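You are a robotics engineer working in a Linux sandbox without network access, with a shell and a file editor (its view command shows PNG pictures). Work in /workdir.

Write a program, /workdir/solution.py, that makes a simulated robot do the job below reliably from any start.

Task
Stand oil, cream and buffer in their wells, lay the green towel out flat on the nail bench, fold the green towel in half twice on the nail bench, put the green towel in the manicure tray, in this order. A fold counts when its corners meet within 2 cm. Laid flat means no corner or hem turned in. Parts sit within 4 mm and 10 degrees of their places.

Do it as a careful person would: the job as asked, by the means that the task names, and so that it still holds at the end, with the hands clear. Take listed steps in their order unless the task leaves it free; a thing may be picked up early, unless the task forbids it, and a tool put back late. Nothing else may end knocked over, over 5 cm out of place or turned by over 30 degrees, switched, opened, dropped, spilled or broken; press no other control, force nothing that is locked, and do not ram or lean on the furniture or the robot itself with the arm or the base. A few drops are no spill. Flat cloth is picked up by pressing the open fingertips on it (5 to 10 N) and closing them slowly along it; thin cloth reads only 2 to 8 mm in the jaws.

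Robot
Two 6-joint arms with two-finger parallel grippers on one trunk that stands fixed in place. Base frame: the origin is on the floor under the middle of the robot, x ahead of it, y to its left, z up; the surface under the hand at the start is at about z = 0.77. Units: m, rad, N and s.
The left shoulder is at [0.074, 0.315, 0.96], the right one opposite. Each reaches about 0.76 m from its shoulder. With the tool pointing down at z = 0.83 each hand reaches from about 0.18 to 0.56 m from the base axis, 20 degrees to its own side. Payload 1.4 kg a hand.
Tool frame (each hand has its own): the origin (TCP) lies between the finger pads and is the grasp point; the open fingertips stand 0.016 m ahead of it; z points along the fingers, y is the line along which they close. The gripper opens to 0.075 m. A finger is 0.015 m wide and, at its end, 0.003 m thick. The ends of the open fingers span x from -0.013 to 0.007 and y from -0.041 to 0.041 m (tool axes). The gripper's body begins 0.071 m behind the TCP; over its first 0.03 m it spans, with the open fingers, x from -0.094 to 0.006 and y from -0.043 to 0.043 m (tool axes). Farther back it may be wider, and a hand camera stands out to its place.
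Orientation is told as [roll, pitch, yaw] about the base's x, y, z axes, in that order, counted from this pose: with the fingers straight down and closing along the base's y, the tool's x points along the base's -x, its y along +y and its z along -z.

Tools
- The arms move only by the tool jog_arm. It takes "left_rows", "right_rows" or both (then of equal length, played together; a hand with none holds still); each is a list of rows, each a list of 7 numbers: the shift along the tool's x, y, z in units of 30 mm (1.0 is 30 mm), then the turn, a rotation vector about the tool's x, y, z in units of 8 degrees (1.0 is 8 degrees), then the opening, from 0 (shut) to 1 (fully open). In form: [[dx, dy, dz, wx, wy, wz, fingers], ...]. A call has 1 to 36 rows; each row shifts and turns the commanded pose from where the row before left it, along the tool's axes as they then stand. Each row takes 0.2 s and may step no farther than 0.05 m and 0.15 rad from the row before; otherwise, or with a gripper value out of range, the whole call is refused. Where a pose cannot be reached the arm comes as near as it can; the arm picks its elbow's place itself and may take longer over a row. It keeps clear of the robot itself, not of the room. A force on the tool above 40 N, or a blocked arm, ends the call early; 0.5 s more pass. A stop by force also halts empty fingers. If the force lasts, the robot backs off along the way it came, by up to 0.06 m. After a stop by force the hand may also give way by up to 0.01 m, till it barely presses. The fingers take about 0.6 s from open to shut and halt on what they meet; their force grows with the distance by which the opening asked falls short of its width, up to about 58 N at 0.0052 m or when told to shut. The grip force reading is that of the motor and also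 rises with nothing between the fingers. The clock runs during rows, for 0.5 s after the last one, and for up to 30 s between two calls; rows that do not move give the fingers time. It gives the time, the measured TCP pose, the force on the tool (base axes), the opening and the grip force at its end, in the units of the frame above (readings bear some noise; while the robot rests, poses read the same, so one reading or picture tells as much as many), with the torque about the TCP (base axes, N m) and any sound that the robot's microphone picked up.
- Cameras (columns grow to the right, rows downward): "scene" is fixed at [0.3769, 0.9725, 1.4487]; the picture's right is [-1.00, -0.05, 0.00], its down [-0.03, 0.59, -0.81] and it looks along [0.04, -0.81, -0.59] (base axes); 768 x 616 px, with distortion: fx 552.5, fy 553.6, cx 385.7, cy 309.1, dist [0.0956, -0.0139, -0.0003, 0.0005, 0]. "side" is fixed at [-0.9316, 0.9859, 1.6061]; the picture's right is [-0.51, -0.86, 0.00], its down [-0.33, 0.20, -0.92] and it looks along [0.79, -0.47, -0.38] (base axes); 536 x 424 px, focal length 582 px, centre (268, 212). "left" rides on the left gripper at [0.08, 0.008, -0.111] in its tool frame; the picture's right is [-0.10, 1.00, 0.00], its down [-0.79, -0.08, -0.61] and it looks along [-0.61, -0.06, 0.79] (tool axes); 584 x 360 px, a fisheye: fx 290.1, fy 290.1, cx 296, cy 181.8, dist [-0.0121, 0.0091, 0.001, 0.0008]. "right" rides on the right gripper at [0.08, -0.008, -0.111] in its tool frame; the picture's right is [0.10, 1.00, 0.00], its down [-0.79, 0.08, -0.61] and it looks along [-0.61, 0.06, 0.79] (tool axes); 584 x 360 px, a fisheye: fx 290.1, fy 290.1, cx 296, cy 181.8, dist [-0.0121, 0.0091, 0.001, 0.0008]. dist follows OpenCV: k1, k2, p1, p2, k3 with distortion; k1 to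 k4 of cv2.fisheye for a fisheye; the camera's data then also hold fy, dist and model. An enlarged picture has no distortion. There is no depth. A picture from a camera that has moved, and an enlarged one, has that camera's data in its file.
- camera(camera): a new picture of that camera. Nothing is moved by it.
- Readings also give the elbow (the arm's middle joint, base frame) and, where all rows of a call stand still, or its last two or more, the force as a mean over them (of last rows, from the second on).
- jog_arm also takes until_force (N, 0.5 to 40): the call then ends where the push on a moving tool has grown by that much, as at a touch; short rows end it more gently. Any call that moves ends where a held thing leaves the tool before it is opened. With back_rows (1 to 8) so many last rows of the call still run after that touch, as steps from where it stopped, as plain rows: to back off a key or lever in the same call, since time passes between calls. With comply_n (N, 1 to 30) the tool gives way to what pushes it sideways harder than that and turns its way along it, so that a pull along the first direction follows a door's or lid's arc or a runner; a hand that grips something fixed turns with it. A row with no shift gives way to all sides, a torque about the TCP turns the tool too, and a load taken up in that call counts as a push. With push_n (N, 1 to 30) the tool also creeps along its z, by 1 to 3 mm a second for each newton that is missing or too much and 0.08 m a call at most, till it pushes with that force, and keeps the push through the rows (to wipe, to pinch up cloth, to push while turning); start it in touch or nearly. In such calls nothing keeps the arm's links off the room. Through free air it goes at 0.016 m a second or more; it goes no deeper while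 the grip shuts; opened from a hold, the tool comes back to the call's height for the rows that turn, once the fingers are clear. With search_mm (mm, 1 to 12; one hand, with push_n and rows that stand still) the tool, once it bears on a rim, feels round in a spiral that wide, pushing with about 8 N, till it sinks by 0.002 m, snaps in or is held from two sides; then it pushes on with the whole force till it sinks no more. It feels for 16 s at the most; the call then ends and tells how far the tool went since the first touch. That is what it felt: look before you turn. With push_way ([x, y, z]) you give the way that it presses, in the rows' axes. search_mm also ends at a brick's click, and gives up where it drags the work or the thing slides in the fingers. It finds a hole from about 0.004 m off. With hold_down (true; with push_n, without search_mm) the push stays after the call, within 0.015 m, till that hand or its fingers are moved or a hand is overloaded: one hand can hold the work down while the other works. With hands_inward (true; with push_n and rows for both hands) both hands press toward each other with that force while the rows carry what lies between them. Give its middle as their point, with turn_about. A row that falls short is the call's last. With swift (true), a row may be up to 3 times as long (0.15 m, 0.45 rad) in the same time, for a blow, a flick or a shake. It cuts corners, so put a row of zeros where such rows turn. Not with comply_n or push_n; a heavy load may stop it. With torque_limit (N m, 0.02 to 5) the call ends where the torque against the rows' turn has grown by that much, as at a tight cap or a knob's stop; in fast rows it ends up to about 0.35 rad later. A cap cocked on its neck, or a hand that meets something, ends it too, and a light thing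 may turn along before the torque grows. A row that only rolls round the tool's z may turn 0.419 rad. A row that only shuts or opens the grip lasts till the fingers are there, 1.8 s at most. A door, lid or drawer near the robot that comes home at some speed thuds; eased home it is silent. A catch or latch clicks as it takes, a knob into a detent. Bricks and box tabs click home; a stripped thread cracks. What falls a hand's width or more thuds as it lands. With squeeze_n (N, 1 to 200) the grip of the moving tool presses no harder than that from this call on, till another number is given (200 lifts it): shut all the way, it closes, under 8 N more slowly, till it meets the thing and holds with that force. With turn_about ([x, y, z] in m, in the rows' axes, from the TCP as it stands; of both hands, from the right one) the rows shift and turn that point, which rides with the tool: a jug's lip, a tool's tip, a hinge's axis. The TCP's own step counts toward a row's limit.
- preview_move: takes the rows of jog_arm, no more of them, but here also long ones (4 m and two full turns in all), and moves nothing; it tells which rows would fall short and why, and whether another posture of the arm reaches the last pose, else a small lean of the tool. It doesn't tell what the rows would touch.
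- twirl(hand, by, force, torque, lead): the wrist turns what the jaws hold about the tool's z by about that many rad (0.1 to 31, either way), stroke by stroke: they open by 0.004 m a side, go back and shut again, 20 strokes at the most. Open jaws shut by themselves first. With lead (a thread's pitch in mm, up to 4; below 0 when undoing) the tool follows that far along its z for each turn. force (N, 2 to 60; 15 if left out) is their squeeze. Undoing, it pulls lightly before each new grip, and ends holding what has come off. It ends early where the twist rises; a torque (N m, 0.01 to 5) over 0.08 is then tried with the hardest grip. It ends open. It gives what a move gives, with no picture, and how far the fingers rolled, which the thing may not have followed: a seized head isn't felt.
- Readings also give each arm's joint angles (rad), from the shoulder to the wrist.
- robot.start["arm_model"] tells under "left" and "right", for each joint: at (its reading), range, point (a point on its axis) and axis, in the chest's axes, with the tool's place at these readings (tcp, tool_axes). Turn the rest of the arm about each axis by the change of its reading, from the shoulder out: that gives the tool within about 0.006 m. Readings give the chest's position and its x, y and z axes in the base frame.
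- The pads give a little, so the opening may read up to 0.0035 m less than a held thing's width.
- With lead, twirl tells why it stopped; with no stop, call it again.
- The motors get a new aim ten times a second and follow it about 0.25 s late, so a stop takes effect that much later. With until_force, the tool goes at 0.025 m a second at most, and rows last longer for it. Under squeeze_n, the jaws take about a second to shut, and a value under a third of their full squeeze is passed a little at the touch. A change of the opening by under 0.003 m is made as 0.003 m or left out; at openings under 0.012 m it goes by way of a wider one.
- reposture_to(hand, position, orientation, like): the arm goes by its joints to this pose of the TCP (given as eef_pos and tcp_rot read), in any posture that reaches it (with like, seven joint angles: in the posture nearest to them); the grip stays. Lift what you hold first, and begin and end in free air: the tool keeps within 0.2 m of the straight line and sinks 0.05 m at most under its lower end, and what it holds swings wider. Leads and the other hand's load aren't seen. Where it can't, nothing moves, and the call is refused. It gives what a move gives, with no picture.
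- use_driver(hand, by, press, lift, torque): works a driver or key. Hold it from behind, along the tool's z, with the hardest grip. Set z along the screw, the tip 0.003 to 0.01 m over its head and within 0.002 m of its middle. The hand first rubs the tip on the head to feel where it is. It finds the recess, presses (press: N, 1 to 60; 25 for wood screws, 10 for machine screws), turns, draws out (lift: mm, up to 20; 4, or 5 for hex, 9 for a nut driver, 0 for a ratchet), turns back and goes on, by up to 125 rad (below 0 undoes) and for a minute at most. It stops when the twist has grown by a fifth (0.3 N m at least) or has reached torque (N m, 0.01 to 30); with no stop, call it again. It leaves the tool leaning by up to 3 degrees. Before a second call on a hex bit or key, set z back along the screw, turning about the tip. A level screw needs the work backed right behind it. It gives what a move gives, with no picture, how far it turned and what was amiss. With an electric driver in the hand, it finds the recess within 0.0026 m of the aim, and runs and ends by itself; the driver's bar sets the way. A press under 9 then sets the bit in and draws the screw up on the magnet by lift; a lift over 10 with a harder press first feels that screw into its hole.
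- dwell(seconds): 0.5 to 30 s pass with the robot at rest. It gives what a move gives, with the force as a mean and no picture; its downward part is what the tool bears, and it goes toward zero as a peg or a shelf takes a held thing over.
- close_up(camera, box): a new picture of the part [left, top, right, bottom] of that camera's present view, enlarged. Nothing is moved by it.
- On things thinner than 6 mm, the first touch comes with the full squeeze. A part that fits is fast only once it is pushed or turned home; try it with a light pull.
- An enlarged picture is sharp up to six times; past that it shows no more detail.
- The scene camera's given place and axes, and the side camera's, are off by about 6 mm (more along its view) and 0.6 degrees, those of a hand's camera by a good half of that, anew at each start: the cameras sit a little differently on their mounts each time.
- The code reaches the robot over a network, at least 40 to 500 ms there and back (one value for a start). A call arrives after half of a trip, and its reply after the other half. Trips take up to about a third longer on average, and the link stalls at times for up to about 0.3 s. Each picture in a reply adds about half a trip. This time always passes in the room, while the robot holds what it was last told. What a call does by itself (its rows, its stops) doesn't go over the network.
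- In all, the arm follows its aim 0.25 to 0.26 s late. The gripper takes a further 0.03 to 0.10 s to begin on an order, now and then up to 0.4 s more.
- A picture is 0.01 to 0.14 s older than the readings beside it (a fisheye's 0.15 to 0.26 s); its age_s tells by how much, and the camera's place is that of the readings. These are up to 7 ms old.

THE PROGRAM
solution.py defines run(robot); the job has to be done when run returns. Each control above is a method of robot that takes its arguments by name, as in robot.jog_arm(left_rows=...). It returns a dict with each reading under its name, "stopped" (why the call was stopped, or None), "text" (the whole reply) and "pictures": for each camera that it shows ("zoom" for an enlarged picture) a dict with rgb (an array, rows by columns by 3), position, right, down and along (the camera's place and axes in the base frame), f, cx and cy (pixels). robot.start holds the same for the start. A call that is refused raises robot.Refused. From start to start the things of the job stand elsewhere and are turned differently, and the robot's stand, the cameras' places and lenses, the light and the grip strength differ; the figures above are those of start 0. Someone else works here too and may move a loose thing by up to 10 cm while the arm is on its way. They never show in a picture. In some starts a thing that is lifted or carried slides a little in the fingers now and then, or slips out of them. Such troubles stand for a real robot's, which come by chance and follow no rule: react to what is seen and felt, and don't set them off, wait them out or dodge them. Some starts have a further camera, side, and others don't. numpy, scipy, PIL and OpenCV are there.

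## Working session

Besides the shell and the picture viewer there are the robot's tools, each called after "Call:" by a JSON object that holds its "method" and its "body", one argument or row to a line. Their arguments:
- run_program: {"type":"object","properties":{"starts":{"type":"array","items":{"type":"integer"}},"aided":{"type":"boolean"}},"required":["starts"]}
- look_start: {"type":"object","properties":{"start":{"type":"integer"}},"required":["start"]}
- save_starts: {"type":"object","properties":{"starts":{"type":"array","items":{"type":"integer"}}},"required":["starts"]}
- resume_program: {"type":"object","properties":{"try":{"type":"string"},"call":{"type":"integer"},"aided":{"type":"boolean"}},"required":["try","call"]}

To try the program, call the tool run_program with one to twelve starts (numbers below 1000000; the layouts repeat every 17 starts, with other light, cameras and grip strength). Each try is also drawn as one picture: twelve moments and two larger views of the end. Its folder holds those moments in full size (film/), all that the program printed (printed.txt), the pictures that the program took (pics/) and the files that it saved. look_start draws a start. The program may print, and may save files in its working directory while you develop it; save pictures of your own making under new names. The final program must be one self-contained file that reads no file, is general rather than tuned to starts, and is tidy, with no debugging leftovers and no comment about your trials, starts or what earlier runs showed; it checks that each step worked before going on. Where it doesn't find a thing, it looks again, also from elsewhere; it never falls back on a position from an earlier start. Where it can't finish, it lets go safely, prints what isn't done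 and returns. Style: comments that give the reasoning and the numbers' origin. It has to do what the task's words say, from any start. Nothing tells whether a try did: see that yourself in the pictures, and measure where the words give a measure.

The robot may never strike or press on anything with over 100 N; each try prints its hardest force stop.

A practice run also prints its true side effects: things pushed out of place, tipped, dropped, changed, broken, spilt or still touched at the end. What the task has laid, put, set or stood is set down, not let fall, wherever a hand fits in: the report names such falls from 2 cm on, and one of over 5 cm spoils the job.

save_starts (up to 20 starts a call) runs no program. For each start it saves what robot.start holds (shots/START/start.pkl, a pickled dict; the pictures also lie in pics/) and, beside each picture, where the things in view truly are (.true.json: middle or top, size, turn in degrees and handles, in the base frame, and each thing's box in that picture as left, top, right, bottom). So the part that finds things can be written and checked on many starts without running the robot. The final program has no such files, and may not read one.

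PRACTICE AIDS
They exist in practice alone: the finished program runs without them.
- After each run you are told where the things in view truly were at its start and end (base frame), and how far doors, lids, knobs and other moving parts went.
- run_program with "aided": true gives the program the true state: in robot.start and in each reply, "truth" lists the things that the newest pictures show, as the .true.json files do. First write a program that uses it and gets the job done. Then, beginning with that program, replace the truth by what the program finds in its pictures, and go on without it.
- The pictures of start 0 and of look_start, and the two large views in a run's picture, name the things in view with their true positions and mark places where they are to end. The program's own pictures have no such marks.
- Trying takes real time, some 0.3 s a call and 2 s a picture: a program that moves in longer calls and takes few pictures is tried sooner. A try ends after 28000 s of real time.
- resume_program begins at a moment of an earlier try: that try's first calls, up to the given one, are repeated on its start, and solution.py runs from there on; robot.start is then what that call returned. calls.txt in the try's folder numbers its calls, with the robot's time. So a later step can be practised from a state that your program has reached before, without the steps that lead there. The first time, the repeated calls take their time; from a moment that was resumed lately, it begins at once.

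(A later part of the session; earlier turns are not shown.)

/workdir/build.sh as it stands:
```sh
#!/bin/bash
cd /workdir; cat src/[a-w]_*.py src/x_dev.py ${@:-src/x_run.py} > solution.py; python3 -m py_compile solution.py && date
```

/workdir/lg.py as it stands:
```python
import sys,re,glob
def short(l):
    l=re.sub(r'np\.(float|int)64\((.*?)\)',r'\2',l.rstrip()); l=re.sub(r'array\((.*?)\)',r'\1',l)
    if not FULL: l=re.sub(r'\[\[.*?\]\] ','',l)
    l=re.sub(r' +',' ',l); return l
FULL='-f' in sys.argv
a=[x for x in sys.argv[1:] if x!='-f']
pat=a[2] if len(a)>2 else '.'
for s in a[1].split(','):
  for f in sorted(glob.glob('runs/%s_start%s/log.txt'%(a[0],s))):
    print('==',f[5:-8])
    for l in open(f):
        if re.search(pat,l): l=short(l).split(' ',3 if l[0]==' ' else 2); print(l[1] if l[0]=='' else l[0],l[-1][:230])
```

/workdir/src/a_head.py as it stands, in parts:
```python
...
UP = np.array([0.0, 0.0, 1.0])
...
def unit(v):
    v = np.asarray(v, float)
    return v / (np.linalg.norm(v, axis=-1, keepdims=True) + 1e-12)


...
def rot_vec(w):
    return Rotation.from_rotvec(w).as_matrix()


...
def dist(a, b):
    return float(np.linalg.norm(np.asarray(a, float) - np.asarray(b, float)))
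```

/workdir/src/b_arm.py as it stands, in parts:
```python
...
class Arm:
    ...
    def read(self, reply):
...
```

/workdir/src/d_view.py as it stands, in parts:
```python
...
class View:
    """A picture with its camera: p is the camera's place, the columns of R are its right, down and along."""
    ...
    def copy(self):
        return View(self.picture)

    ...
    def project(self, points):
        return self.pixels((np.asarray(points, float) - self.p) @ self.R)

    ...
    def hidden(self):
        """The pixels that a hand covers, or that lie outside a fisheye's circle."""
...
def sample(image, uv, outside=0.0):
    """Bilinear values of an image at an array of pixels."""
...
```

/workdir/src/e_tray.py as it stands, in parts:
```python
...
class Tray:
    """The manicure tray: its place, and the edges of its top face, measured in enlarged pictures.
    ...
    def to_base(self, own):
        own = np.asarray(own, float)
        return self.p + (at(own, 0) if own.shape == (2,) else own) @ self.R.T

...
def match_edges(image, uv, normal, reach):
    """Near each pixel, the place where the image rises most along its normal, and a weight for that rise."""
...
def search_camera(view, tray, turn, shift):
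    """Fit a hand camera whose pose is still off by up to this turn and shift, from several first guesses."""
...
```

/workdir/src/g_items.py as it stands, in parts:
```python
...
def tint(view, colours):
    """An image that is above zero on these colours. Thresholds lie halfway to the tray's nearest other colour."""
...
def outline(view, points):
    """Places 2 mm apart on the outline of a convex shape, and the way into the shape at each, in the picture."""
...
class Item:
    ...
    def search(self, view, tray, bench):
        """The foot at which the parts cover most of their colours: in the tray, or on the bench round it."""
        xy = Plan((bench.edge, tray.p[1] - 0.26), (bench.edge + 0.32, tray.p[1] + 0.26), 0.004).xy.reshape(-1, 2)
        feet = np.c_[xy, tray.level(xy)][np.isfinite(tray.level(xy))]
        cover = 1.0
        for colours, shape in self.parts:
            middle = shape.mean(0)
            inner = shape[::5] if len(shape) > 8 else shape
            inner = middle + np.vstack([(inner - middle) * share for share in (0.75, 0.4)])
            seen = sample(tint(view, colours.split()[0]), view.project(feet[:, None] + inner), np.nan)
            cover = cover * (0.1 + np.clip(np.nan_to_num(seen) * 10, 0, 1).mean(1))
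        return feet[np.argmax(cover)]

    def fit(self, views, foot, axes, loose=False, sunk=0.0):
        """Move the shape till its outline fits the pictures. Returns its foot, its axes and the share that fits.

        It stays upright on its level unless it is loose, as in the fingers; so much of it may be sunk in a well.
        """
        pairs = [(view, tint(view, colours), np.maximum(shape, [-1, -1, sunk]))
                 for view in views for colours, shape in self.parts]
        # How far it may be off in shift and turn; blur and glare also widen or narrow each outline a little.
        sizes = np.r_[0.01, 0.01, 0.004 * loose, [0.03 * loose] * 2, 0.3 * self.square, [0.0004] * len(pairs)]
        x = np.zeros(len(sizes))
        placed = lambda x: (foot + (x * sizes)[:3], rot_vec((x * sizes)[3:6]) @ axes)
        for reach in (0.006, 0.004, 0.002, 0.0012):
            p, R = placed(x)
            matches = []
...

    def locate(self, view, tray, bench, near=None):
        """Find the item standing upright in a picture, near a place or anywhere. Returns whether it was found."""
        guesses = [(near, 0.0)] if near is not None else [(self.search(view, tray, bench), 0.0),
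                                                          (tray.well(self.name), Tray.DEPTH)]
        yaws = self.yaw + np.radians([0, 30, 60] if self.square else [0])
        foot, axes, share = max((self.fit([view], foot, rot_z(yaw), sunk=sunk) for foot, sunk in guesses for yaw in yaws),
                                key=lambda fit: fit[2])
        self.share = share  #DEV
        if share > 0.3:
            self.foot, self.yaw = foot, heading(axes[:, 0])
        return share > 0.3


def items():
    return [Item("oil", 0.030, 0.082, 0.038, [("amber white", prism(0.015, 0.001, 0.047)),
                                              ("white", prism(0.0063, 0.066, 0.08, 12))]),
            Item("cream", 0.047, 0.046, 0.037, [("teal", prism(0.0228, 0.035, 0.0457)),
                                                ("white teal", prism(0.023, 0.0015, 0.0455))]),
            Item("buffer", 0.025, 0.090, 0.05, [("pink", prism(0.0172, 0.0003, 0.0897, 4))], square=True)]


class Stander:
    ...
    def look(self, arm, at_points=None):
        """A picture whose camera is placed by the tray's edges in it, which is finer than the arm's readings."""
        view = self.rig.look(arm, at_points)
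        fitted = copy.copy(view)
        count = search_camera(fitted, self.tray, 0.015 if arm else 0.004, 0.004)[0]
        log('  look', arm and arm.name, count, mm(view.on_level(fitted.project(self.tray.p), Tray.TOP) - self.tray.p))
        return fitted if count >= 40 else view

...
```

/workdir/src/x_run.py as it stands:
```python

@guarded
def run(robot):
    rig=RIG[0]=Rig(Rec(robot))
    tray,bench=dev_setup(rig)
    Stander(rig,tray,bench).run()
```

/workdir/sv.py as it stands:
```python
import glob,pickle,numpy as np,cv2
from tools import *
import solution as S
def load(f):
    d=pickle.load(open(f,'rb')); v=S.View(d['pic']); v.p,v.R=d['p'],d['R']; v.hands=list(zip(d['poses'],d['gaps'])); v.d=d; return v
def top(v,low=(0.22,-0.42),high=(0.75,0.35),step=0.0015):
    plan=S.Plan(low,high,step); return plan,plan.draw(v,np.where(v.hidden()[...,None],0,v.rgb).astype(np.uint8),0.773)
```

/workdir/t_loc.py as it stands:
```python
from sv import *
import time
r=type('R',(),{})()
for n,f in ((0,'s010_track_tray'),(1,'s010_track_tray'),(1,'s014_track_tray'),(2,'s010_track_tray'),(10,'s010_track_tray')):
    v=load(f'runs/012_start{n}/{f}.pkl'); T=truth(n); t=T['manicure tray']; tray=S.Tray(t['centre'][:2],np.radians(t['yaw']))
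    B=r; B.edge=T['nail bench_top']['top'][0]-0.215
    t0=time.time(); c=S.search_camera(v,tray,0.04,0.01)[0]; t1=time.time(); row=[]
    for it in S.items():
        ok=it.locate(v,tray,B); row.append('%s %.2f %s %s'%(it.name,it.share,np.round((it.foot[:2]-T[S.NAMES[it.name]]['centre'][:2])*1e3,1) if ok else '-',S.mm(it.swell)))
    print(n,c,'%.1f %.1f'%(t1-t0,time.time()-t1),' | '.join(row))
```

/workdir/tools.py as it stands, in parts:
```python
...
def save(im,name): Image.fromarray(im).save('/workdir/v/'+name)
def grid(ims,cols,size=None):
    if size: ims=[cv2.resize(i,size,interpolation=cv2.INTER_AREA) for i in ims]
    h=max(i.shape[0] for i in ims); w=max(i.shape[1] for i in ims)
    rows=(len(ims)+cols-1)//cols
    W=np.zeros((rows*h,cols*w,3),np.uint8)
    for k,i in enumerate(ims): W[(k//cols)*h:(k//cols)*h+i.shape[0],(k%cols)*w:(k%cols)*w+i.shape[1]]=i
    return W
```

View /workdir/v/a.png

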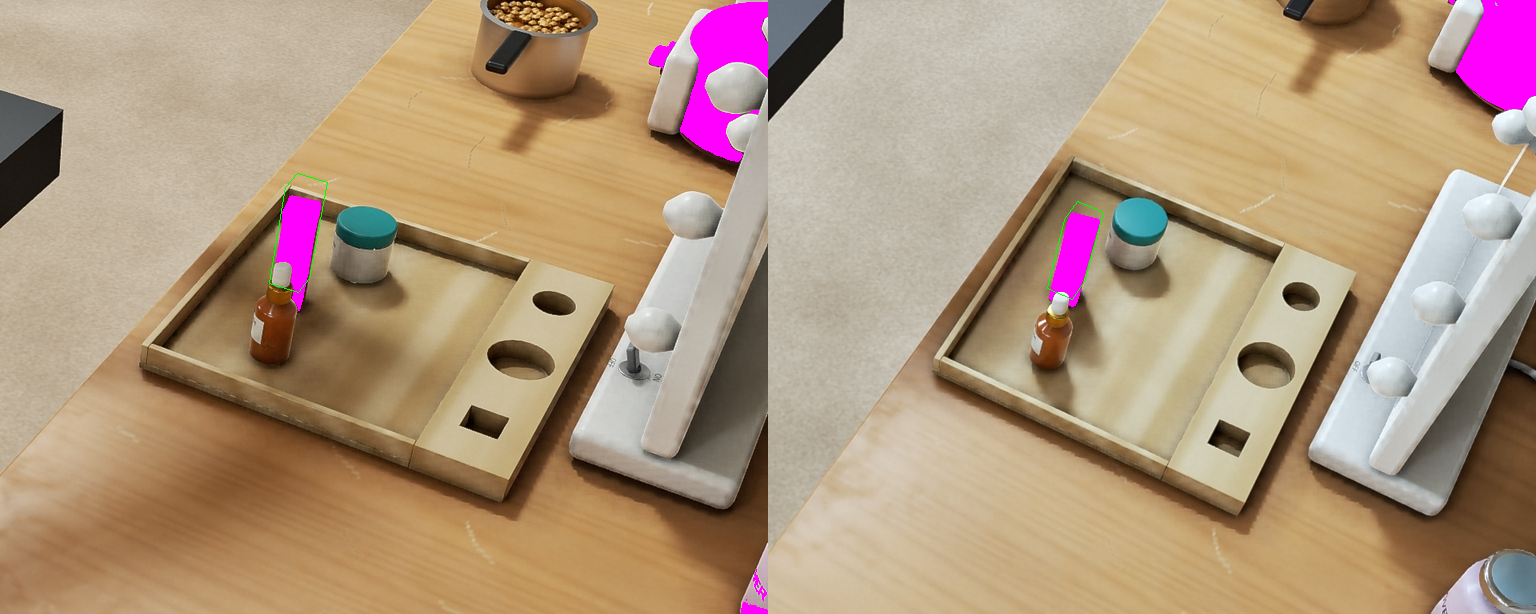

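```bash
cd /workdir && python3 - <<'E'
p='src/g_items.py'; s=open(p).read()
a=s.index('        cover = 1.0\n'); b=s.index('    def fit(self, views')
s=s[:a]+'''        cover = 1.0
        for colours, shape in self.parts:
            # The colour has to fill the outline, and must end at it; a thing in front only weakens the first test.
            middle, image = shape.mean(0), tint(view, colours)
            spokes = outline(view, tray.p + shape)[0][::3] - tray.p - middle
            core, inside, outside = (
                np.clip(np.nan_to_num(sample(image, view.project(feet[:, None] + middle + points), np.nan)) * 10, 0, 1).mean(1)
                for points in (spokes / 2, spokes - 0.002 * unit(spokes), spokes + 0.004 * unit(spokes)))
            cover = cover * np.maximum(core / 2 + inside - 1.5 * outside, 0.05)
        return feet[np.argmax(cover)]

'''+s[b:]
a=s.index('        pairs = [(view, tint'); b=s.index('    def locate(self')
s=s[:a]+'''        pairs = [(k, view, tint(view, colours), np.maximum(shape, [-1, -1, sunk]))
                 for k, view in enumerate(views) for colours, shape in self.parts]
        # How far it may be off in shift and turn. Blur and shade also swell each outline a little and shift it up
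        # or down; sideways they act alike on both edges, so that direction is the one to trust.
        sizes = np.r_[0.01, 0.01, 0.004 * loose, [0.02 * loose] * 2, 0.3 * self.square,
                      [0.0003 * loose] * len(views), [0.0002] * len(pairs)]
        x = np.zeros(len(sizes))
        placed = lambda x: (foot + (x * sizes)[:3], rot_vec((x * sizes)[3:6]) @ axes)
        for reach in (6, 4, 2, 1.2):    # mm
            p, R = placed(x)
            matches = []
            for k, view, image, shape in pairs:
                pixel = 1000 * dist(view.p, p) / view.f[0]
                places, inward = outline(view, p + shape @ R.T)
                edge, weight = match_edges(image, view.project(places), inward, max(reach / pixel, 2))
                matches.append((k, view, (places - p) @ R, edge, inward * pixel, weight))

            def misses(x):
                (p, R), (rises, swells) = placed(x), np.split((x * sizes)[6:], [len(views)])
                return np.concatenate([weight * (np.sum((view.project(p + rises[k] * UP + own @ R.T) - edge) * inward, 1)
                                                 - 1000 * swell)
                                       for (k, view, own, edge, inward, weight), swell in zip(matches, swells)] + [0.4 * x])

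            fit = least_squares(misses, x, loss="cauchy", f_scale=0.25 * reach + 0.1, max_nfev=15)
            x = fit.x
        weights = np.concatenate([match[-1] for match in matches])
        self.swell = (x * sizes)[6:]  #DEV
        return placed(x) + (np.mean((weights > 0.3) & (abs(fit.fun[:len(weights)]) < 0.8 * weights)),)

'''+s[b:]
s=s.replace('''        count = search_camera(fitted, self.tray, 0.015 if arm else 0.004, 0.004)[0]
''','''        count = search_camera(fitted, self.tray, 0.02 if arm else 0.004, 0.004)[0]
''')
open(p,'w').write(s)
E
./build.sh; python3 t_loc.py
```

```text
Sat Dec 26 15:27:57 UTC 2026
0 443 0.3 1.6 oil 0.62 [-0.3  0.4] [ 0. -0.  0.] | cream 0.90 [ 0.2 -1.6] [0. 0. 0.] | buffer 0.87 [ 0.2 -0.3] [ 0. -0.]
1 458 0.3 1.5 oil 0.51 [-0.3 -0.7] [ 0. -0.  0.] | cream 0.84 [ 0.2 -1.7] [-0.   0.   0.1] | buffer 0.88 [-0.3 -1. ] [0. 0.]
1 449 0.2 1.5 oil 0.45 [-163.1 -163. ] [-0.  -0.1 -0.2] | cream 0.85 [ 0.2 -1.7] [ 0.  0. -0.] | buffer 0.82 [-0.5 -0.9] [0. 0.]
2 463 0.4 1.5 oil 0.66 [-0.3  0.8] [ 0. -0.  0.] | cream 0.63 [-0.4  0.1] [-0. -0.  0.] | buffer 0.71 [-0.4 -0.3] [0. 0.]
10 464 0.4 1.4 oil 0.47 [-1.2  0. ] [0. 0. 0.] | cream 0.70 [-0.6  1.6] [0. 0. 0.] | buffer 0.80 [-1.2  1.1] [0. 0.]
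```

Call:
{"method": "run_program", "body": {
  "starts": [0,1,2,10],
  "aided": true
}}

```text
start 0: the program ran to its end; ended at 306 s after 173 calls; force stops 0; side effects: none; picture: runs/013_start0/film.png
truly, at the start (base frame, m): manicure tray middle [0.47, 0.443, 0.781], turned 4.0 degrees; cuticle oil middle [0.549, 0.388, 0.817], turned 14.0 degrees; hand cream middle [0.403, 0.394, 0.799], turned -11.0 degrees; nail buffer middle [0.48, 0.368, 0.821], turned 16.0 degrees; green towel middle [0.426, -0.219, 0.792], its own corners [[0.457, -0.149, 0.773], [0.317, -0.203, 0.773], [0.344, -0.318, 0.773], [0.535, -0.262, 0.842]], 26% lying open; nail bench top [0.522, 0.065, 0.77], turned -90.0 degrees; manicure tray top [0.472, 0.413, 0.776], turned 4.0 degrees; dust extractor switch middle [0.531, -0.44, 0.799], turned to -18.0 degrees (shut -18.0, open 18.0); dust extractor drawer middle [0.611, -0.305, 0.789], slid to -0.0 (shut 0.0, open 0.16); dust filter middle [0.622, -0.305, 0.798], turned -90.0 degrees; worn gel swatch middle [0.642, -0.305, 0.847], turned -90.0 degrees; pink t-shirt middle [0.459, -0.559, 0.803], its own corners (two of the hem, then the upper outer ends) [[0.45, -0.479, 0.771], [0.461, -0.55, 0.771], [0.359, -0.607, 0.771], [0.531, -0.503, 0.771]], the middle of its top edge [0.435, -0.644, 0.775], 20% lying open; dust extractor middle [0.642, -0.335, 0.807], turned -90.0 degrees; nail drill switch middle [0.654, -0.615, 0.87], slid to -0.0 (shut 0.0, open 0.012); nail drill middle [0.67, -0.615, 0.878], turned -90.0 degrees; nail drill dock middle [0.662, -0.615, 0.802], turned -90.0 degrees
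truly, at the end (base frame, m): manicure tray middle [0.47, 0.443, 0.781], turned 4.0 degrees; cuticle oil middle [0.379, 0.542, 0.817], turned 45.0 degrees; hand cream middle [0.464, 0.548, 0.799], turned 40.0 degrees; nail buffer middle [0.549, 0.552, 0.821], turned 4.0 degrees; green towel middle [0.426, -0.219, 0.792], its own corners [[0.457, -0.149, 0.773], [0.317, -0.203, 0.773], [0.344, -0.318, 0.773], [0.535, -0.262, 0.842]], 26% lying open; nail bench top [0.522, 0.065, 0.77], turned -90.0 degrees; manicure tray top [0.472, 0.413, 0.776], turned 4.0 degrees; pink t-shirt middle [0.459, -0.559, 0.803], its own corners (two of the hem, then the upper outer ends) [[0.45, -0.479, 0.771], [0.461, -0.55, 0.771], [0.359, -0.607, 0.771], [0.531, -0.503, 0.771]], the middle of its top edge [0.435, -0.644, 0.775], 20% lying open; dust extractor switch middle [0.531, -0.44, 0.799], turned to -18.0 degrees (shut -18.0, open 18.0); blank swatch middle [0.402, -0.785, 0.777], turned -90.0 degrees
truly, parts that move: dust extractor switch turns from -18 (shut) to 18 (open) degrees: -18 at the start, -18 to -18 on the way, -18 at the end; dust extractor drawer slides from 0 (shut) to 160 (open) mm: -0 at the start, -0 to -0 on the way, -0 at the end; nail drill switch slides from 0 (shut) to 12 (open) mm: -0 at the start, -0 to -0 on the way, -0 at the end; make-up mirror switch turns from -18 (shut) to 18 (open) degrees: -18 at the start, -18 to -18 on the way, -18 at the end; wax heater dial turns from 0 (shut) to 180 (open) degrees: 0 at the start, 0 to 0 on the way, 0 at the end; nail cupboard left door turns from 0 (shut) to 100 (open) degrees: 0 at the start, 0 to 0 on the way, 0 at the end

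start 1: the program ran to its end; ended at 452 s after 251 calls; force stops 0; side effects: none; picture: runs/013_start1/film.png
truly, at the start (base frame, m): manicure tray middle [0.469, 0.364, 0.781], turned 91.0 degrees; cuticle oil middle [0.528, 0.44, 0.817], turned 101.0 degrees; hand cream middle [0.515, 0.295, 0.799], turned 76.0 degrees; nail buffer middle [0.544, 0.37, 0.821], turned 103.0 degrees; green towel middle [0.411, -0.439, 0.797], its own corners [[0.45, -0.378, 0.773], [0.304, -0.426, 0.773], [0.338, -0.396, 0.825], [0.535, -0.52, 0.805]], 22% lying open; nail bench top [0.522, -0.085, 0.77], turned -90.0 degrees; manicure tray top [0.499, 0.365, 0.776], turned 91.0 degrees; wax pot middle [0.432, 0.69, 0.804], turned -90.0 degrees; make-up mirror middle [0.682, 0.355, 0.995], turned -90.0 degrees
truly, at the end (base frame, m): manicure tray middle [0.468, 0.365, 0.781], turned 91.0 degrees; cuticle oil middle [0.364, 0.278, 0.817], turned 151.0 degrees; hand cream middle [0.365, 0.363, 0.799], turned 66.0 degrees; nail buffer middle [0.362, 0.449, 0.821], turned 92.0 degrees; green towel middle [0.411, -0.439, 0.797], its own corners [[0.45, -0.378, 0.773], [0.304, -0.426, 0.773], [0.338, -0.396, 0.825], [0.535, -0.52, 0.805]], 22% lying open; nail bench top [0.522, -0.085, 0.77], turned -90.0 degrees; manicure tray top [0.498, 0.365, 0.776], turned 91.0 degrees; wax pot middle [0.432, 0.69, 0.804], turned -90.0 degrees; pink t-shirt middle [0.459, -0.709, 0.803], its own corners (two of the hem, then the upper outer ends) [[0.45, -0.629, 0.771], [0.46, -0.701, 0.771], [0.359, -0.757, 0.771], [0.531, -0.653, 0.771]], the middle of its top edge [0.434, -0.794, 0.775], 20% lying open; dust extractor switch middle [0.531, -0.59, 0.799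], turned to -18.0 degrees (shut -18.0, open 18.0)
truly, parts that move: dust extractor switch turns from -18 (shut) to 18 (open) degrees: -18 at the start, -18 to -18 on the way, -18 at the end; make-up mirror switch turns from -18 (shut) to 18 (open) degrees: -18 at the start, -18 to -18 on the way, -18 at the end; wax heater dial turns from 0 (shut) to 180 (open) degrees: 0 at the start, 0 to 0 on the way, 0 at the end; nail cupboard left door turns from 0 (shut) to 100 (open) degrees: 0 at the start, 0 to 0 on the way, 0 at the end

start 2: the program ran to its end; ended at 451 s after 222 calls; force stops 0; side effects: none; picture: runs/013_start2/film.png
truly, at the start (base frame, m): manicure tray middle [0.467, 0.395, 0.781], turned -90.0 degrees; cuticle oil middle [0.407, 0.32, 0.817], turned -80.0 degrees; hand cream middle [0.422, 0.465, 0.799], turned -105.0 degrees; nail buffer middle [0.392, 0.39, 0.821], turned -78.0 degrees; green towel middle [0.424, -0.235, 0.8], its own corners [[0.449, -0.172, 0.773], [0.315, -0.236, 0.773], [0.334, -0.213, 0.816], [0.54, -0.27, 0.845]], 21% lying open; nail bench top [0.522, 0.065, 0.77], turned -90.0 degrees; manicure tray top [0.437, 0.395, 0.776], turned -90.0 degrees
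truly, at the end (base frame, m): manicure tray middle [0.467, 0.395, 0.781], turned -90.0 degrees; cuticle oil middle [0.573, 0.48, 0.817], turned -109.0 degrees; hand cream middle [0.573, 0.396, 0.799], turned -15.0 degrees; nail buffer middle [0.572, 0.309, 0.821], turned -91.0 degrees; green towel middle [0.424, -0.235, 0.8], its own corners [[0.449, -0.172, 0.773], [0.315, -0.236, 0.773], [0.334, -0.213, 0.816], [0.54, -0.27, 0.845]], 21% lying open; nail bench top [0.522, 0.065, 0.77], turned -90.0 degrees; manicure tray top [0.437, 0.395, 0.776], turned -90.0 degrees; pink t-shirt middle [0.458, -0.559, 0.803], its own corners (two of the hem, then the upper outer ends) [[0.45, -0.479, 0.771], [0.46, -0.551, 0.771], [0.359, -0.607, 0.771], [0.531, -0.503, 0.771]], the middle of its top edge [0.434, -0.644, 0.775], 20% lying open; blank swatch middle [0.402, -0.785, 0.777], turned -90.0 degrees; dust extractor switch middle [0.531, -0.44, 0.799], turned to -18.0 degrees (shut -18.0, open 18.0)
truly, parts that move: dust extractor switch turns from -18 (shut) to 18 (open) degrees: -18 at the start, -18 to -18 on the way, -18 at the end; make-up mirror switch turns from -18 (shut) to 18 (open) degrees: -18 at the start, -18 to -18 on the way, -18 at the end; nail cupboard right door turns from 0 (shut) to 100 (open) degrees: 0 at the start, 0 to 0 on the way, 0 at the end; wax heater dial turns from 0 (shut) to 180 (open) degrees: 0 at the start, 0 to 0 on the way, 0 at the end; nail cupboard left door turns from 0 (shut) to 100 (open) degrees: 0 at the start, 0 to 0 on the way, 0 at the end

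start 10: the program ran to its end; ended at 218 s after 111 calls; force stops 0; side effects: none; picture: runs/013_start10/film.png
truly, at the start (base frame, m): manicure tray middle [0.561, 0.281, 0.781], turned -89.0 degrees; cuticle oil middle [0.503, 0.205, 0.817], turned -79.0 degrees; hand cream middle [0.515, 0.35, 0.799], turned -104.0 degrees; nail buffer middle [0.487, 0.274, 0.821], turned -77.0 degrees; green towel middle [0.508, -0.331, 0.798], its own corners [[0.554, -0.277, 0.773], [0.403, -0.32, 0.773], [0.422, -0.305, 0.813], [0.614, -0.394, 0.825]], 20% lying open; nail bench top [0.622, -0.035, 0.77], turned -90.0 degrees; manicure tray top [0.531, 0.28, 0.776], turned -89.0 degrees
truly, at the end (base frame, m): manicure tray middle [0.561, 0.281, 0.781], turned -89.0 degrees; cuticle oil middle [0.665, 0.369, 0.817], turned -169.0 degrees; hand cream middle [0.667, 0.284, 0.799], turned -15.0 degrees; nail buffer middle [0.669, 0.199, 0.821], turned -87.0 degrees; green towel middle [0.508, -0.331, 0.798], its own corners [[0.554, -0.277, 0.773], [0.403, -0.32, 0.773], [0.422, -0.305, 0.813], [0.614, -0.394, 0.825]], 20% lying open; nail bench top [0.622, -0.035, 0.77], turned -90.0 degrees; manicure tray top [0.531, 0.28, 0.776], turned -89.0 degrees; pink t-shirt middle [0.558, -0.659, 0.803], its own corners (two of the hem, then the upper outer ends) [[0.55, -0.579, 0.771], [0.56, -0.651, 0.771], [0.459, -0.707, 0.771], [0.631, -0.603, 0.771]], the middle of its top edge [0.534, -0.744, 0.775], 20% lying open
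truly, parts that move: make-up mirror switch turns from -18 (shut) to 18 (open) degrees: -18 at the start, -18 to -18 on the way, -18 at the end; wax heater dial turns from 0 (shut) to 180 (open) degrees: 0 at the start, 0 to 0 on the way, 0 at the end; nail cupboard right door turns from 0 (shut) to 100 (open) degrees: 0 at the start, 0 to 0 on the way, 0 at the end
```

```bash
cd /workdir && for s in 0 1 2 10; do python3 lg.py 013 $s 'plan|sight|probe|bottom|lost|friction|stopped' | cut -d' ' -f3- | cut -c1-150 | sed 's/ swell.*//' | head -48; done
```

```text
plan oil score 14.7 [30. 10. 40.] lift 24.0
friction [ 3.4 2.4 -9.7 -0. -1.8 3.1] [ 7. 22.6 12. 13.7 12.1 13.4]
sight 0.19 moved [ 3.2 -3.7 -1.9] [-2.5 0.1 -0. ] at [ 2.5 -2.5 20.9] true [0.6 1.6 0.1]
probe (0, 0) [ 1.5 1.3 14.2] [0. 1.3 6.7]
sight 0.26 moved [-0.8 3.1 -0.1] [ 5.3 -1.8 0. ] at [-0. 4.6 20.8] true [-0.8 -1.4 -0.8]
probe (0, 0) [ 1.5 -0.3 9.9] [0. 1.2 2.4]
bottom [1.6 0.2 0.2] [0.3 0.4 3. ]
plan cream score 18.6 [ 5. -20. 30.] lift 36.0
friction [-0.2 -5.9 5.8 -2.9 -8.4 5.4] [ 5.7 19.4 10. 10.1 13.4 10.7]
sight 0.18 moved [-0.6 -5.5 -2. ] [-1.1 0.4 0. ] at [-0.5 -6.4 18.2] true [ 0.8 0.6 -0.2]
probe (0, 0) [ 0.4 0.6 11.2] [0.9 0.4 2.5]
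bottom [ 1. -0.1 0.9] [0.5 0. 2.8]
plan buffer score 16.6 [30. 19. 3.] lift 24.0
friction [ 1.9 -5.2 -6.8 4.7 -3.1 0.9] [ 6.3 23.7 12.9 11.1 15.3 11.4]
sight 0.31 moved [ 1.8 -3.9 1.5] [0.7 0.8 2.2] at [ 0.8 -1.7 25.2] true [ 1.2 -1.1 -2.2]
probe (0, 0) [ 4.6 2.8 17.7] [1.9 1.1 5.5]
sight 0.33 moved [ 0.1 0.1 -2.3] [-1. 0.3 -0.7] at [ 9.4 4.6 23.9] true [-0.3 -0.6 -1.9]
probe (0, 0) [-0.1 0.5 14.5] [2.4 2.2 6.1]
probe (1, 0) [-0.1 -0.5 14.5] [2.2 2.1 5.7]
sight 0.35 moved [-1.4 0.9 -2. ] [ 0.3 1.4 -0.2] at [-2.2 0.7 17.2] true [ 1.2 -0.5 -0.2]
probe (-1, 0) [-1.1 -2.1 13. ] [1. 0.8 5. ]
sight 0.34 moved [-0.1 0.4 2.3] [ 0.6 -0.2 0.2] at [-0.6 -0.8 23.7] true [ 0.6 -1.1 -2.7]
probe (0, 1) [ 4.2 2.2 15.6] [1.5 1.7 5.1]
probe (0, -1) [ 3. 1.8 15.7] [-0.4 0.5 3.3]
sight 0.32 moved [ 0.9 -0.7 -0.2] [-1.1 -0.8 -0.5] at [ 5.9 3.5 24. ] true [-0.8 -0.4 -2. ]
probe (2, 0) [ 4. 2.1 15.7] [1.2 1.4 5. ]
sight 0.34 moved [-0.5 0.4 -0.4] [ 0.1 -0.3 0.4] at [ 5.3 4. 24. ] true [-0.2 -0.9 -1. ]
probe (-2, 0) [-1.6 0.3 13.3] [1.5 1.8 4.3]
probe (0, 0) [-1.5 1.1 14.6] [-4. -2.8 3.8]
plan buffer score 16.6 [30. 20. 3.] lift 24.0
friction [ 4. -5.4 -0.4 -4.6 -0.5 -0.6] [ 4.7 24. 16.4 15.8 12.2 7.6]
sight 0.32 moved [ 1.9 -4.4 1.6] [ 0.2 -0. 2.4] at [ 1.8 -4. 24.6] true [ 1.1 -0.9 -2.6]
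probe (0, 0) [ 5.3 2.9 17.6] [5.8 4. 8.5]
sight 0.33 moved [-0.6 0.2 -2.9] [-0.6 1.6 -2.2] at [ 6.1 1.9 17.7] true [-0. -0.9 -1.7]
probe (0, 0) [ 5.6 1.1 14.7] [5.9 4. 8.1]
probe (1, 0) [-0.9 -3.1 7. ] [1.5 1.3 2.5]
bottom [-1.1 -2.7 0.5] [0.3 0.3 2.4]

plan oil score 13.2 [ 35. -50. 0.] lift 24.0
friction [-0.6 -1.6 -3.2 -3.5 -0.1 3.6] [ 6.5 17.3 16.1 18. 8.6 10.7]
sight 0.19 moved [-1.7 -1.7 2.8] [ 0.4 -6.3 -0. ] at [-0.7 -2.5 25. ] true [-2.8 1.4 -1. ]
probe (0, 0) [1.4 0.5 9.3] [-0.4 -1.1 3.7]
bottom [1.7 0.2 1.2] [-0.9 0.7 5.7]
plan cream score 15.6 [20. 50. 40.] lift 24.0
friction [ 1.3 -3. -8.8 -0.6 -1. -0.3] [ 3.4 15.8 17. 12.9 12.3 7.1]
sight 0.2 moved [ 9.8 0.1 -2.7] [-0.1 -0.9 -0. ] at [10.2 2.5 19.5] true [-2.3 -1.7 2.5]
probe (0, 0) [ 2.2 1.9 10.2] [ 0.9 -0.5 2.4]
bottom [3.7 2.1 0.4] [-1. -1.2 2.5]
plan buffer score 16.5 [30. 13. 1.] lift 24.0
friction [-2.2 -1.2 -1.6 -2.3 -5.5 -5.4] [ 5. 19.4 14.5 13.3 11.2 11.8]
sight 0.35 moved [ 7.9 -3.6 -4.4] [-0.5 -4.2 -1.5] at [ 7.4 -2.6 18.5] true [-3.9 1. -0.5]
probe (0, 0) [ 2.3 2.8 15.4] [-0.3 0.5 8. ]
sight 0.36 moved [-0.4 -1.8 -0.9] [-0.9 0.6 -0.9] at [ 1. 0.4 19.9] true [-0.5 2. 0.1]
probe (0, 0) [ 0.6 0.3 14.4] [-1.8 0.5 7.6]
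probe (1, 0) [ 1.9 0.4 16.9] [-1.8 0.6 10.7]
sight 0.4 moved [ 1. 0.1 -2.9] [ 0. -1.3 0.9] at [ 1.8 0.6 18.9] true [-2.2 0.7 0.1]
probe (-1, 0) [-0.1 0.7 14. ] [-1.4 0.8 7.3]
sight 0.37 moved [0. 1.2 0.2] [ 0.5 -1.2 -0.2] at [ 0.2 1.7 22.6] true [-1.7 0.7 0.4]
probe (0, 1) [ 1.2 2.8 14.2] [-0.3 -0.5 6.6]
probe (0, -1) [ 2.1 0.2 13.9] [-3.5 -1. 7.1]
sight 0.37 moved [ 0.3 -0.9 0.2] [ 0.2 0.7 -0.1] at [ 2. 0.2 21.9] true [-0.4 1.2 0.1]
probe (2, 0) [ 3.4 0.7 14.4] [0.1 0.4 7.9]
sight 0.38 moved [-0.3 -0.3 0.1] [-0.1 0.3 -0. ] at [ 3.6 -0.4 22.4] true [-0.1 1.8 0.6]
probe (-2, 0) [-0.3 -1.7 12.8] [ 0. -1.1 5.3]
probe (0, 0) [ 1. 1.8 14.7] [-1.6 0.1 7.6]
plan buffer score 16.5 [30. 14. 1.] lift 24.0
friction [ 0.6 0.9 -3.3 -0.8 -1.3 -4.6] [ 7.7 18.3 14.3 13.3 8.2 12.4]
sight 0.3 moved [ 3.5 -5.6 -0.9] [-1. 0.5 -2. ] at [ 3.6 -4.9 22.4] true [-1.1 2.2 -1.4]
probe (0, 0) [ 4.1 1.6 16.3] [-1.5 0.8 8.5]
sight 0.34 moved [-0.7 0.3 -1.5] [-0.3 -0.1 0.4] at [ 2.9 1.9 19.8] true [-1.4 1.4 0.2]
probe (0, 0) [ 2. 3. 15.] [-0.7 0.6 7.2]
probe (1, 0) [ 2.6 3. 14.7] [ 1.5 -0.8 8.4]
sight 0.34 moved [ 0.1 -0.5 0. ] [-0.2 0.8 -0.3] at [ 2.3 1.6 21.1] true [-0.7 0.7 -0.1]
probe (-1, 0) [ 1.6 0.6 14.9] [-2.1 1.7 6.7]
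sight 0.32 moved [-0.3 -0. 0. ] [-0.1 -0.4 -1. ] at [ 1. 1. 20.6] true [-2.5 1.4 -0.6]
probe (0, 1) [ 1.9 4.1 14.8] [-1.1 -0.7 7. ]
probe (0, -1) [ 2.7 2.1 14.8] [-0.8 -0.5 9. ]
sight 0.35 moved [-0.2 0.9 0.3] [-0.8 0.5 0.9] at [ 3.3 1.7 20.9] true [-1.8 -0.3 0.1]
probe (2, 0) [ 0.5 1. 14.1] [-2.7 -1.1 7.7]
sight 0.34 moved [ 0.3 -1.2 -0.6] [ 1.2 -0.6 -0.9] at [ 1.2 -1.1 19.6] true [-1.7 0.5 0.4]
probe (-2, 0) [ 0.2 0.5 14.7] [-1.8 -0.2 7.3]
probe (0, 0) [ 1.8 2.1 14.8] [-1.6 -1.4 7.5]
plan buffer score 17.0 [25. 16. 1.] lift 24.0
friction [-2.1 -0.2 -5.4 9.3 -3.9 -3.8] [ 7. 18.5 15.7 11.2 11.1 7.7]
sight 0.32 moved [ 4.1 -5.3 -1.1] [ 0.2 -0.2 -2.3] at [ 3.8 -3.4 21.3] true [-0.3 0.7 -0.3]

plan oil score 12.5 [45. 60. 30.] lift 51.0
friction [ 2.1 -3.4 -9.7 4.5 0.7 -2.8] [ 4.4 24.8 12.2 15.1 10. 11.9]
sight 0.1 moved [ 1.3 -4. -1.3] [-0. 0.3 0. ] at [ 0.8 -5.2 21.5] true [ 1.2 0.2 -0.5]
probe (0, 0) [ 5.3 -0. 17.3] [0.1 0.3 2.8]
sight 0.19 moved [ 0.5 -2.6 -4.1] [-0.1 1.6 0. ] at [ 5.7 -2.1 16.7] true [ 0.3 -0.9 1.3]
probe (0, 0) [ 2.2 -0.5 13.3] [1.2 0.3 2.7]
probe (1, 0) [ 2.4 2.2 13.1] [0.3 0.1 2.2]
sight 0.13 moved [-0.4 -0.4 -0.4] [-0.4 0.2 -0. ] at [ 1.1 0.7 18.4] true [-0.1 -0.7 1.6]
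probe (-1, 0) [ 0.3 -0.6 12.6] [-0.6 0.9 2.1]
sight 0.12 moved [ 0.1 -0.5 -2.1] [1.3 0.2 0. ] at [-1.1 -1.5 17.7] true [0.1 0.5 3.3]
probe (0, 1) [ 3. -0.4 13.7] [0.4 0. 3.6]
probe (0, -1) [ 1.4 -1.6 12.5] [1.7 0. 3. ]
sight 0.1 moved [-0.7 -0.8 -0.4] [ 0.1 -0.4 -0. ] at [-0.5 -1.4 21.7] true [0.5 0.4 1.3]
probe (2, 0) [ 3.6 2.4 14. ] [1.2 0.7 2.6]
sight 0.14 moved [ 2.5 -0.5 0.5] [ 0.1 -4.7 0. ] at [ 6.1 1.5 22.9] true [-2.1 -1.6 0.1]
probe (-2, 0) [-2.9 1.4 11.7] [-0.5 -1.3 1.4]
bottom [-1.3 1.6 4.2] [0.8 0.3 2.9]
plan cream score 10.6 [ 45. -60. 30.] lift 66.0
friction [ 1.5 -5.2 -5.3 6.4 3.2 6.7] [ 3.6 22.5 23.5 21.4 11.1 9.5]
sight 0.28 moved [ 1.6 -6. 0.7] [-0.4 -0.9 -0. ] at [ 0.6 -4.9 22.5] true [-0.6 1.9 -1.5]
probe (0, 0) [ 0.2 -0.8 10.7] [ 0.6 -0.4 2.7]
bottom [ 1. -1.1 1.4] [ 0.3 -0.3 3.7]
plan buffer score 17.8 [35. 13. -0.] lift 24.0
friction [-2. -3.7 -8.9 6.9 0.9 -2.9] [ 4.6 24.6 13.4 10.3 11.9 13.3]
sight 0.42 moved [-0.2 1.2 -0.4] [0.6 0.3 2. ] at [ 1. 1.6 25.4] true [-0. -1.1 -0.4]
probe (0, 0) [ 2.6 -2.5 15.8] [1.7 0.3 5. ]
sight 0.41 moved [-0.8 -1.2 -1.6] [-1.2 0.1 0.7] at [ 1.5 -2.7 18.8] true [0.5 0.2 0.2]
probe (0, 0) [ 1.1 1. 13.4] [1.4 1.1 3.7]
probe (1, 0) [ 3.9 1.9 14.5] [ 1.3 -1.1 3.4]
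sight 0.42 moved [-0.3 -1.1 -0.5] [ 0.4 0.8 -0.8] at [ 3.1 0.1 19.9] true [-0.2 -1.6 0.1]
probe (-1, 0) [ 0.4 -0.3 14.1] [ 0.7 -0.4 3.3]
sight 0.41 moved [0.5 0.2 0.1] [-0.1 -0.9 1.1] at [ 1. -0.3 21. ] true [-1. -1.2 0. ]
probe (0, 1) [ 1.7 -0.7 14.2] [ 0.5 -0.4 3.8]
probe (0, -1) [ 1.2 0.9 13.5] [-0.9 0.1 3.3]
sight 0.4 moved [-0.2 0.4 -0. ] [-0. 0. -0.5] at [ 1. 1.3 20.7] true [ 0. -1.8 0.3]
probe (2, 0) [ 2.8 1.6 14.1] [ 0.8 -1.2 3.5]
sight 0.41 moved [ 0.1 -0.4 0.4] [ 0. 0.4 -1.1] at [ 2.4 0.8 21. ] true [-0.4 -1.3 1. ]
probe (-2, 0) [-0.9 2.8 13.2] [1. 0. 3.4]
probe (0, 0) [ 0.1 2.4 13.3] [1.5 0.3 2.8]
plan buffer score 17.8 [35. 12. -0.] lift 24.0
friction [-1.3 -3.8 3.3 -4.2 3.9 -6.9] [ 5. 24.7 11. 7. 12.8 11.6]
sight 0.39 moved [ 0.2 1.4 -0.1] [0.8 0.1 1.5] at [-1. 1.7 22.2] true [-0. -1.2 -0.2]
probe (0, 0) [ 2.9 1.1 15.9] [ 0.6 -1. 5.2]
sight 0.41 moved [-1.8 -2.5 -1.5] [-0.9 0.4 0.4] at [ 1.2 -2.6 16.5] true [-0.2 -0.9 -0.5]
probe (0, 0) [ 2.3 0.8 14.4] [-0.1 -0.8 3.4]
probe (1, 0) [ 0.5 2.1 13.2] [ 0.1 -0.4 4.3]
sight 0.42 moved [ 0.5 -0.2 0.1] [ 0.3 0.5 -0.7] at [ 2.6 1.8 20.5] true [-0.6 -1.3 -0.5]

plan oil score 11.3 [ 40. 70. -20.] lift 51.0
friction [ 1.2 -3.9 -6.7 6.2 0. -2.8] [ 3.5 23.2 25.1 19.4 14.5 10.1]
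sight 0.11 moved [ 3.5 -0.5 2.1] [ -0.5 -14.5 -0. ] at [ 2.1 -1. 22.2] true [-2.6 1.2 -2.2]
probe (0, 0) [ 0.8 0.3 13.7] [1.5 0.6 3.4]
sight 0.13 moved [ 3.3 -0.2 -0.2] [ -2.6 -10.9 0. ] at [ 7.9 -0.6 26.7] true [-3.4 1.8 -1.7]
probe (0, 0) [-0.4 0.6 8.7] [-1.8 -0.8 2.1]
bottom [-0.5 -0.5 -0.2] [-5.1 -0.2 1.9]
plan cream score 11.5 [ 45. -60. 30.] lift 66.0
friction [ -0.5 -4.2 -13.3 7.5 2.7 6.1] [ 6.7 23.1 23.2 21.7 14.4 9.4]
sight 0.09 moved [3.6 1.1 1.4] [-0.2 0.2 -0. ] at [ 4.7 1. 25.3] true [ 0.3 2.2 -1.3]
probe (0, 0) [ 3. 4. 16.1] [ 1.2 -0.8 2.8]
sight 0.08 moved [ 2.7 -2. 0.1] [-0.3 -0.1 0. ] at [ 6.6 1.2 22.5] true [-0.7 4. -2.5]
probe (0, 0) [ 3.2 0.8 15.9] [ 2.2 -1. 2.4]
probe (1, 0) [ 4.5 1. 16. ] [ 0.7 -0.8 3.3]
sight 0.08 moved [ 2.8 -1.3 0.1] [-0.1 -0.1 0. ] at [ 6.2 -1.2 19.5] true [-0.2 3.4 -2.5]
probe (-1, 0) [-1.8 0.4 10.3] [ 1.1 -1.2 2.8]
bottom [-1.9 0.1 1.5] [1.7 0. 3.5]
plan buffer score 16.5 [35. 15. 1.] lift 24.0
friction [ -0.3 4.1 -11. 0.6 1.2 -0.8] [ 3.8 25.1 24.5 20.4 10.9 8.2]
sight 0.33 moved [-0.5 0.9 -1.8] [-0.7 0. -3.5] at [-1.4 2.2 16.1] true [ 0.9 1.5 -1.1]
probe (0, 0) [0.2 0.9 0.9] [14.8 -3.4 0. ]
bottom [ 1.4 0.7 -2.2] [ 9.2 -1.8 7.9]
```

```bash
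cd /workdir && python3 lg.py 013 0 'over|probe|look' | cut -d' ' -f1,3- | head -48 | tr '\n' ';'; cat > t_sight.py <<'E'
from sv import *
import sys
def loadg(f):
    d=pickle.load(open(f,'rb')); V=[]
    for x in d['views']:
        v=S.View(x['pic']); v.p,v.R,v.hands=x['p'],x['R'],x['hands']; V.append(v)
    d['V']=V; d['it']={i.name:i for i in S.items()}[d['name']]; d['T']=S.Tray(d['tray'][0][:2],d['tray'][1]); return d
def tile(d,v,p,R,size=300):
    it=d['it']; UV=np.vstack([v.project(p+s@R.T) for _,s in it.parts]); c=(UV.min(0)+UV.max(0))/2; z=size*0.62/np.ptp(UV,axis=0).max()
    rgb=v.rgb.copy(); h=v.hidden(); rgb[h]=rgb[h]*0.8+[0,0,50]
    im=cv2.warpAffine(rgb,np.array([[z,0,size/2-c[0]*z],[0,z,size/2-c[1]*z]]),(size,size),flags=cv2.INTER_CUBIC)
    for _,s in it.parts: cv2.polylines(im,[cv2.convexHull(((v.project(p+s@R.T)-c)*z+size/2).astype(np.int32))],True,(0,255,0),1)
    for q in ((v.project(d['T'].to_base(S.TRAY_EDGE))-c)*z+size/2).astype(int): cv2.circle(im,tuple(map(int,q)),1,(0,80,255),-1)
    return im
if __name__=='__main__':
    ims=[]
    for n in (0,1,2,10):
        for name in ('oil','cream','buffer'):
            d=loadg(sorted(glob.glob(f'runs/013_start{n}/g*_{name}.pkl'))[0]); p,R,sh=d['it'].fit(d['V'],d['foot'],d['axes'],loose=True)
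            ims+=[tile(d,v,p,R) for v in d['V']]
    save(grid(ims,6),'a.png')
E
python3 t_sight.py
```

```text
==;62.6 look left 207 [-5.4 3. 0. ];62.6 look None 338 [-0.1 0.1 0. ];65.4 over [ 1.1 0.9 21.8];67.3 over [ 0.9 0.9 20.3];69.1 over [ 0.8 1. 20.1];71.4 probe (0, 0) [ 1.5 1.3 14.2] [0. 1.3 6.7];73.3 look left 196 [-1.9 0.6 0. ];73.3 look None 342 [-0.1 0.1 -0. ];76.2 over [-0. -0.8 18.4];78.0 over [ 0.5 -1.4 17.9];79.9 over [-0.1 0.9 19.3];82.2 probe (0, 0) [ 1.5 -0.3 9.9] [0. 1.2 2.4];109.5 look left 132 [-1.2 2.8 0. ];109.5 look None 286 [-0.1 0.1 0. ];112.4 over [-1.4 -4.9 15.8];114.2 over [-1.4 -4.8 15.7];116.1 over [-2. -3.1 16.2];118.4 probe (0, 0) [ 0.4 0.6 11.2] [0.9 0.4 2.5];148.1 look left 117 [-6.5 7.4 0. ];148.1 look None 311 [-0. 0.1 0. ];151.0 over [ 0.4 -0.1 19.5];153.2 probe (0, 0) [ 4.6 2.8 17.7] [1.9 1.1 5.5];155.1 look left 123 [-5.6 6.6 0. ];155.1 look None 313 [-0. 0.1 0. ];157.8 over [ 0.6 1.1 17.9];159.7 over [ 0.8 0.3 17.7];161.6 over [ 0.4 0.7 17.2];163.8 probe (0, 0) [-0.1 0.5 14.5] [2.4 2.2 6.1];167.6 over [ 0.1 1.1 17.6];169.5 over [-0. -0.8 16.6];171.3 over [-0.9 0.8 17.3];173.6 probe (1, 0) [-0.1 -0.5 14.5] [2.2 2.1 5.7];175.7 look left 110 [-3.1 3.6 0. ];175.7 look None 291 [-0. 0.2 0. ];178.5 over [-1.5 -0.1 16.1];180.4 over [-0.4 -2.4 16.1];182.2 over [-1.9 0.5 16. ];184.5 probe (-1, 0) [-1.1 -2.1 13. ] [1. 0.8 5. ];186.4 look left 114 [-5.4 5. 0. ];186.4 look None 295 [-0. 0.2 -0. ];189.2 over [-0.8 1. 17.5];191.0 over [ 1.6 0.4 19.2];193.0 over [ 0.3 1.9 18.7];195.3 probe (0, 1) [ 4.2 2.2 15.6] [1.5 1.7 5.1];199.0 over [ 2.7 1.3 19.1];200.9 over [ 3. 1. 19.4];202.8 over [ 1.2 1.1 18. ];
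```

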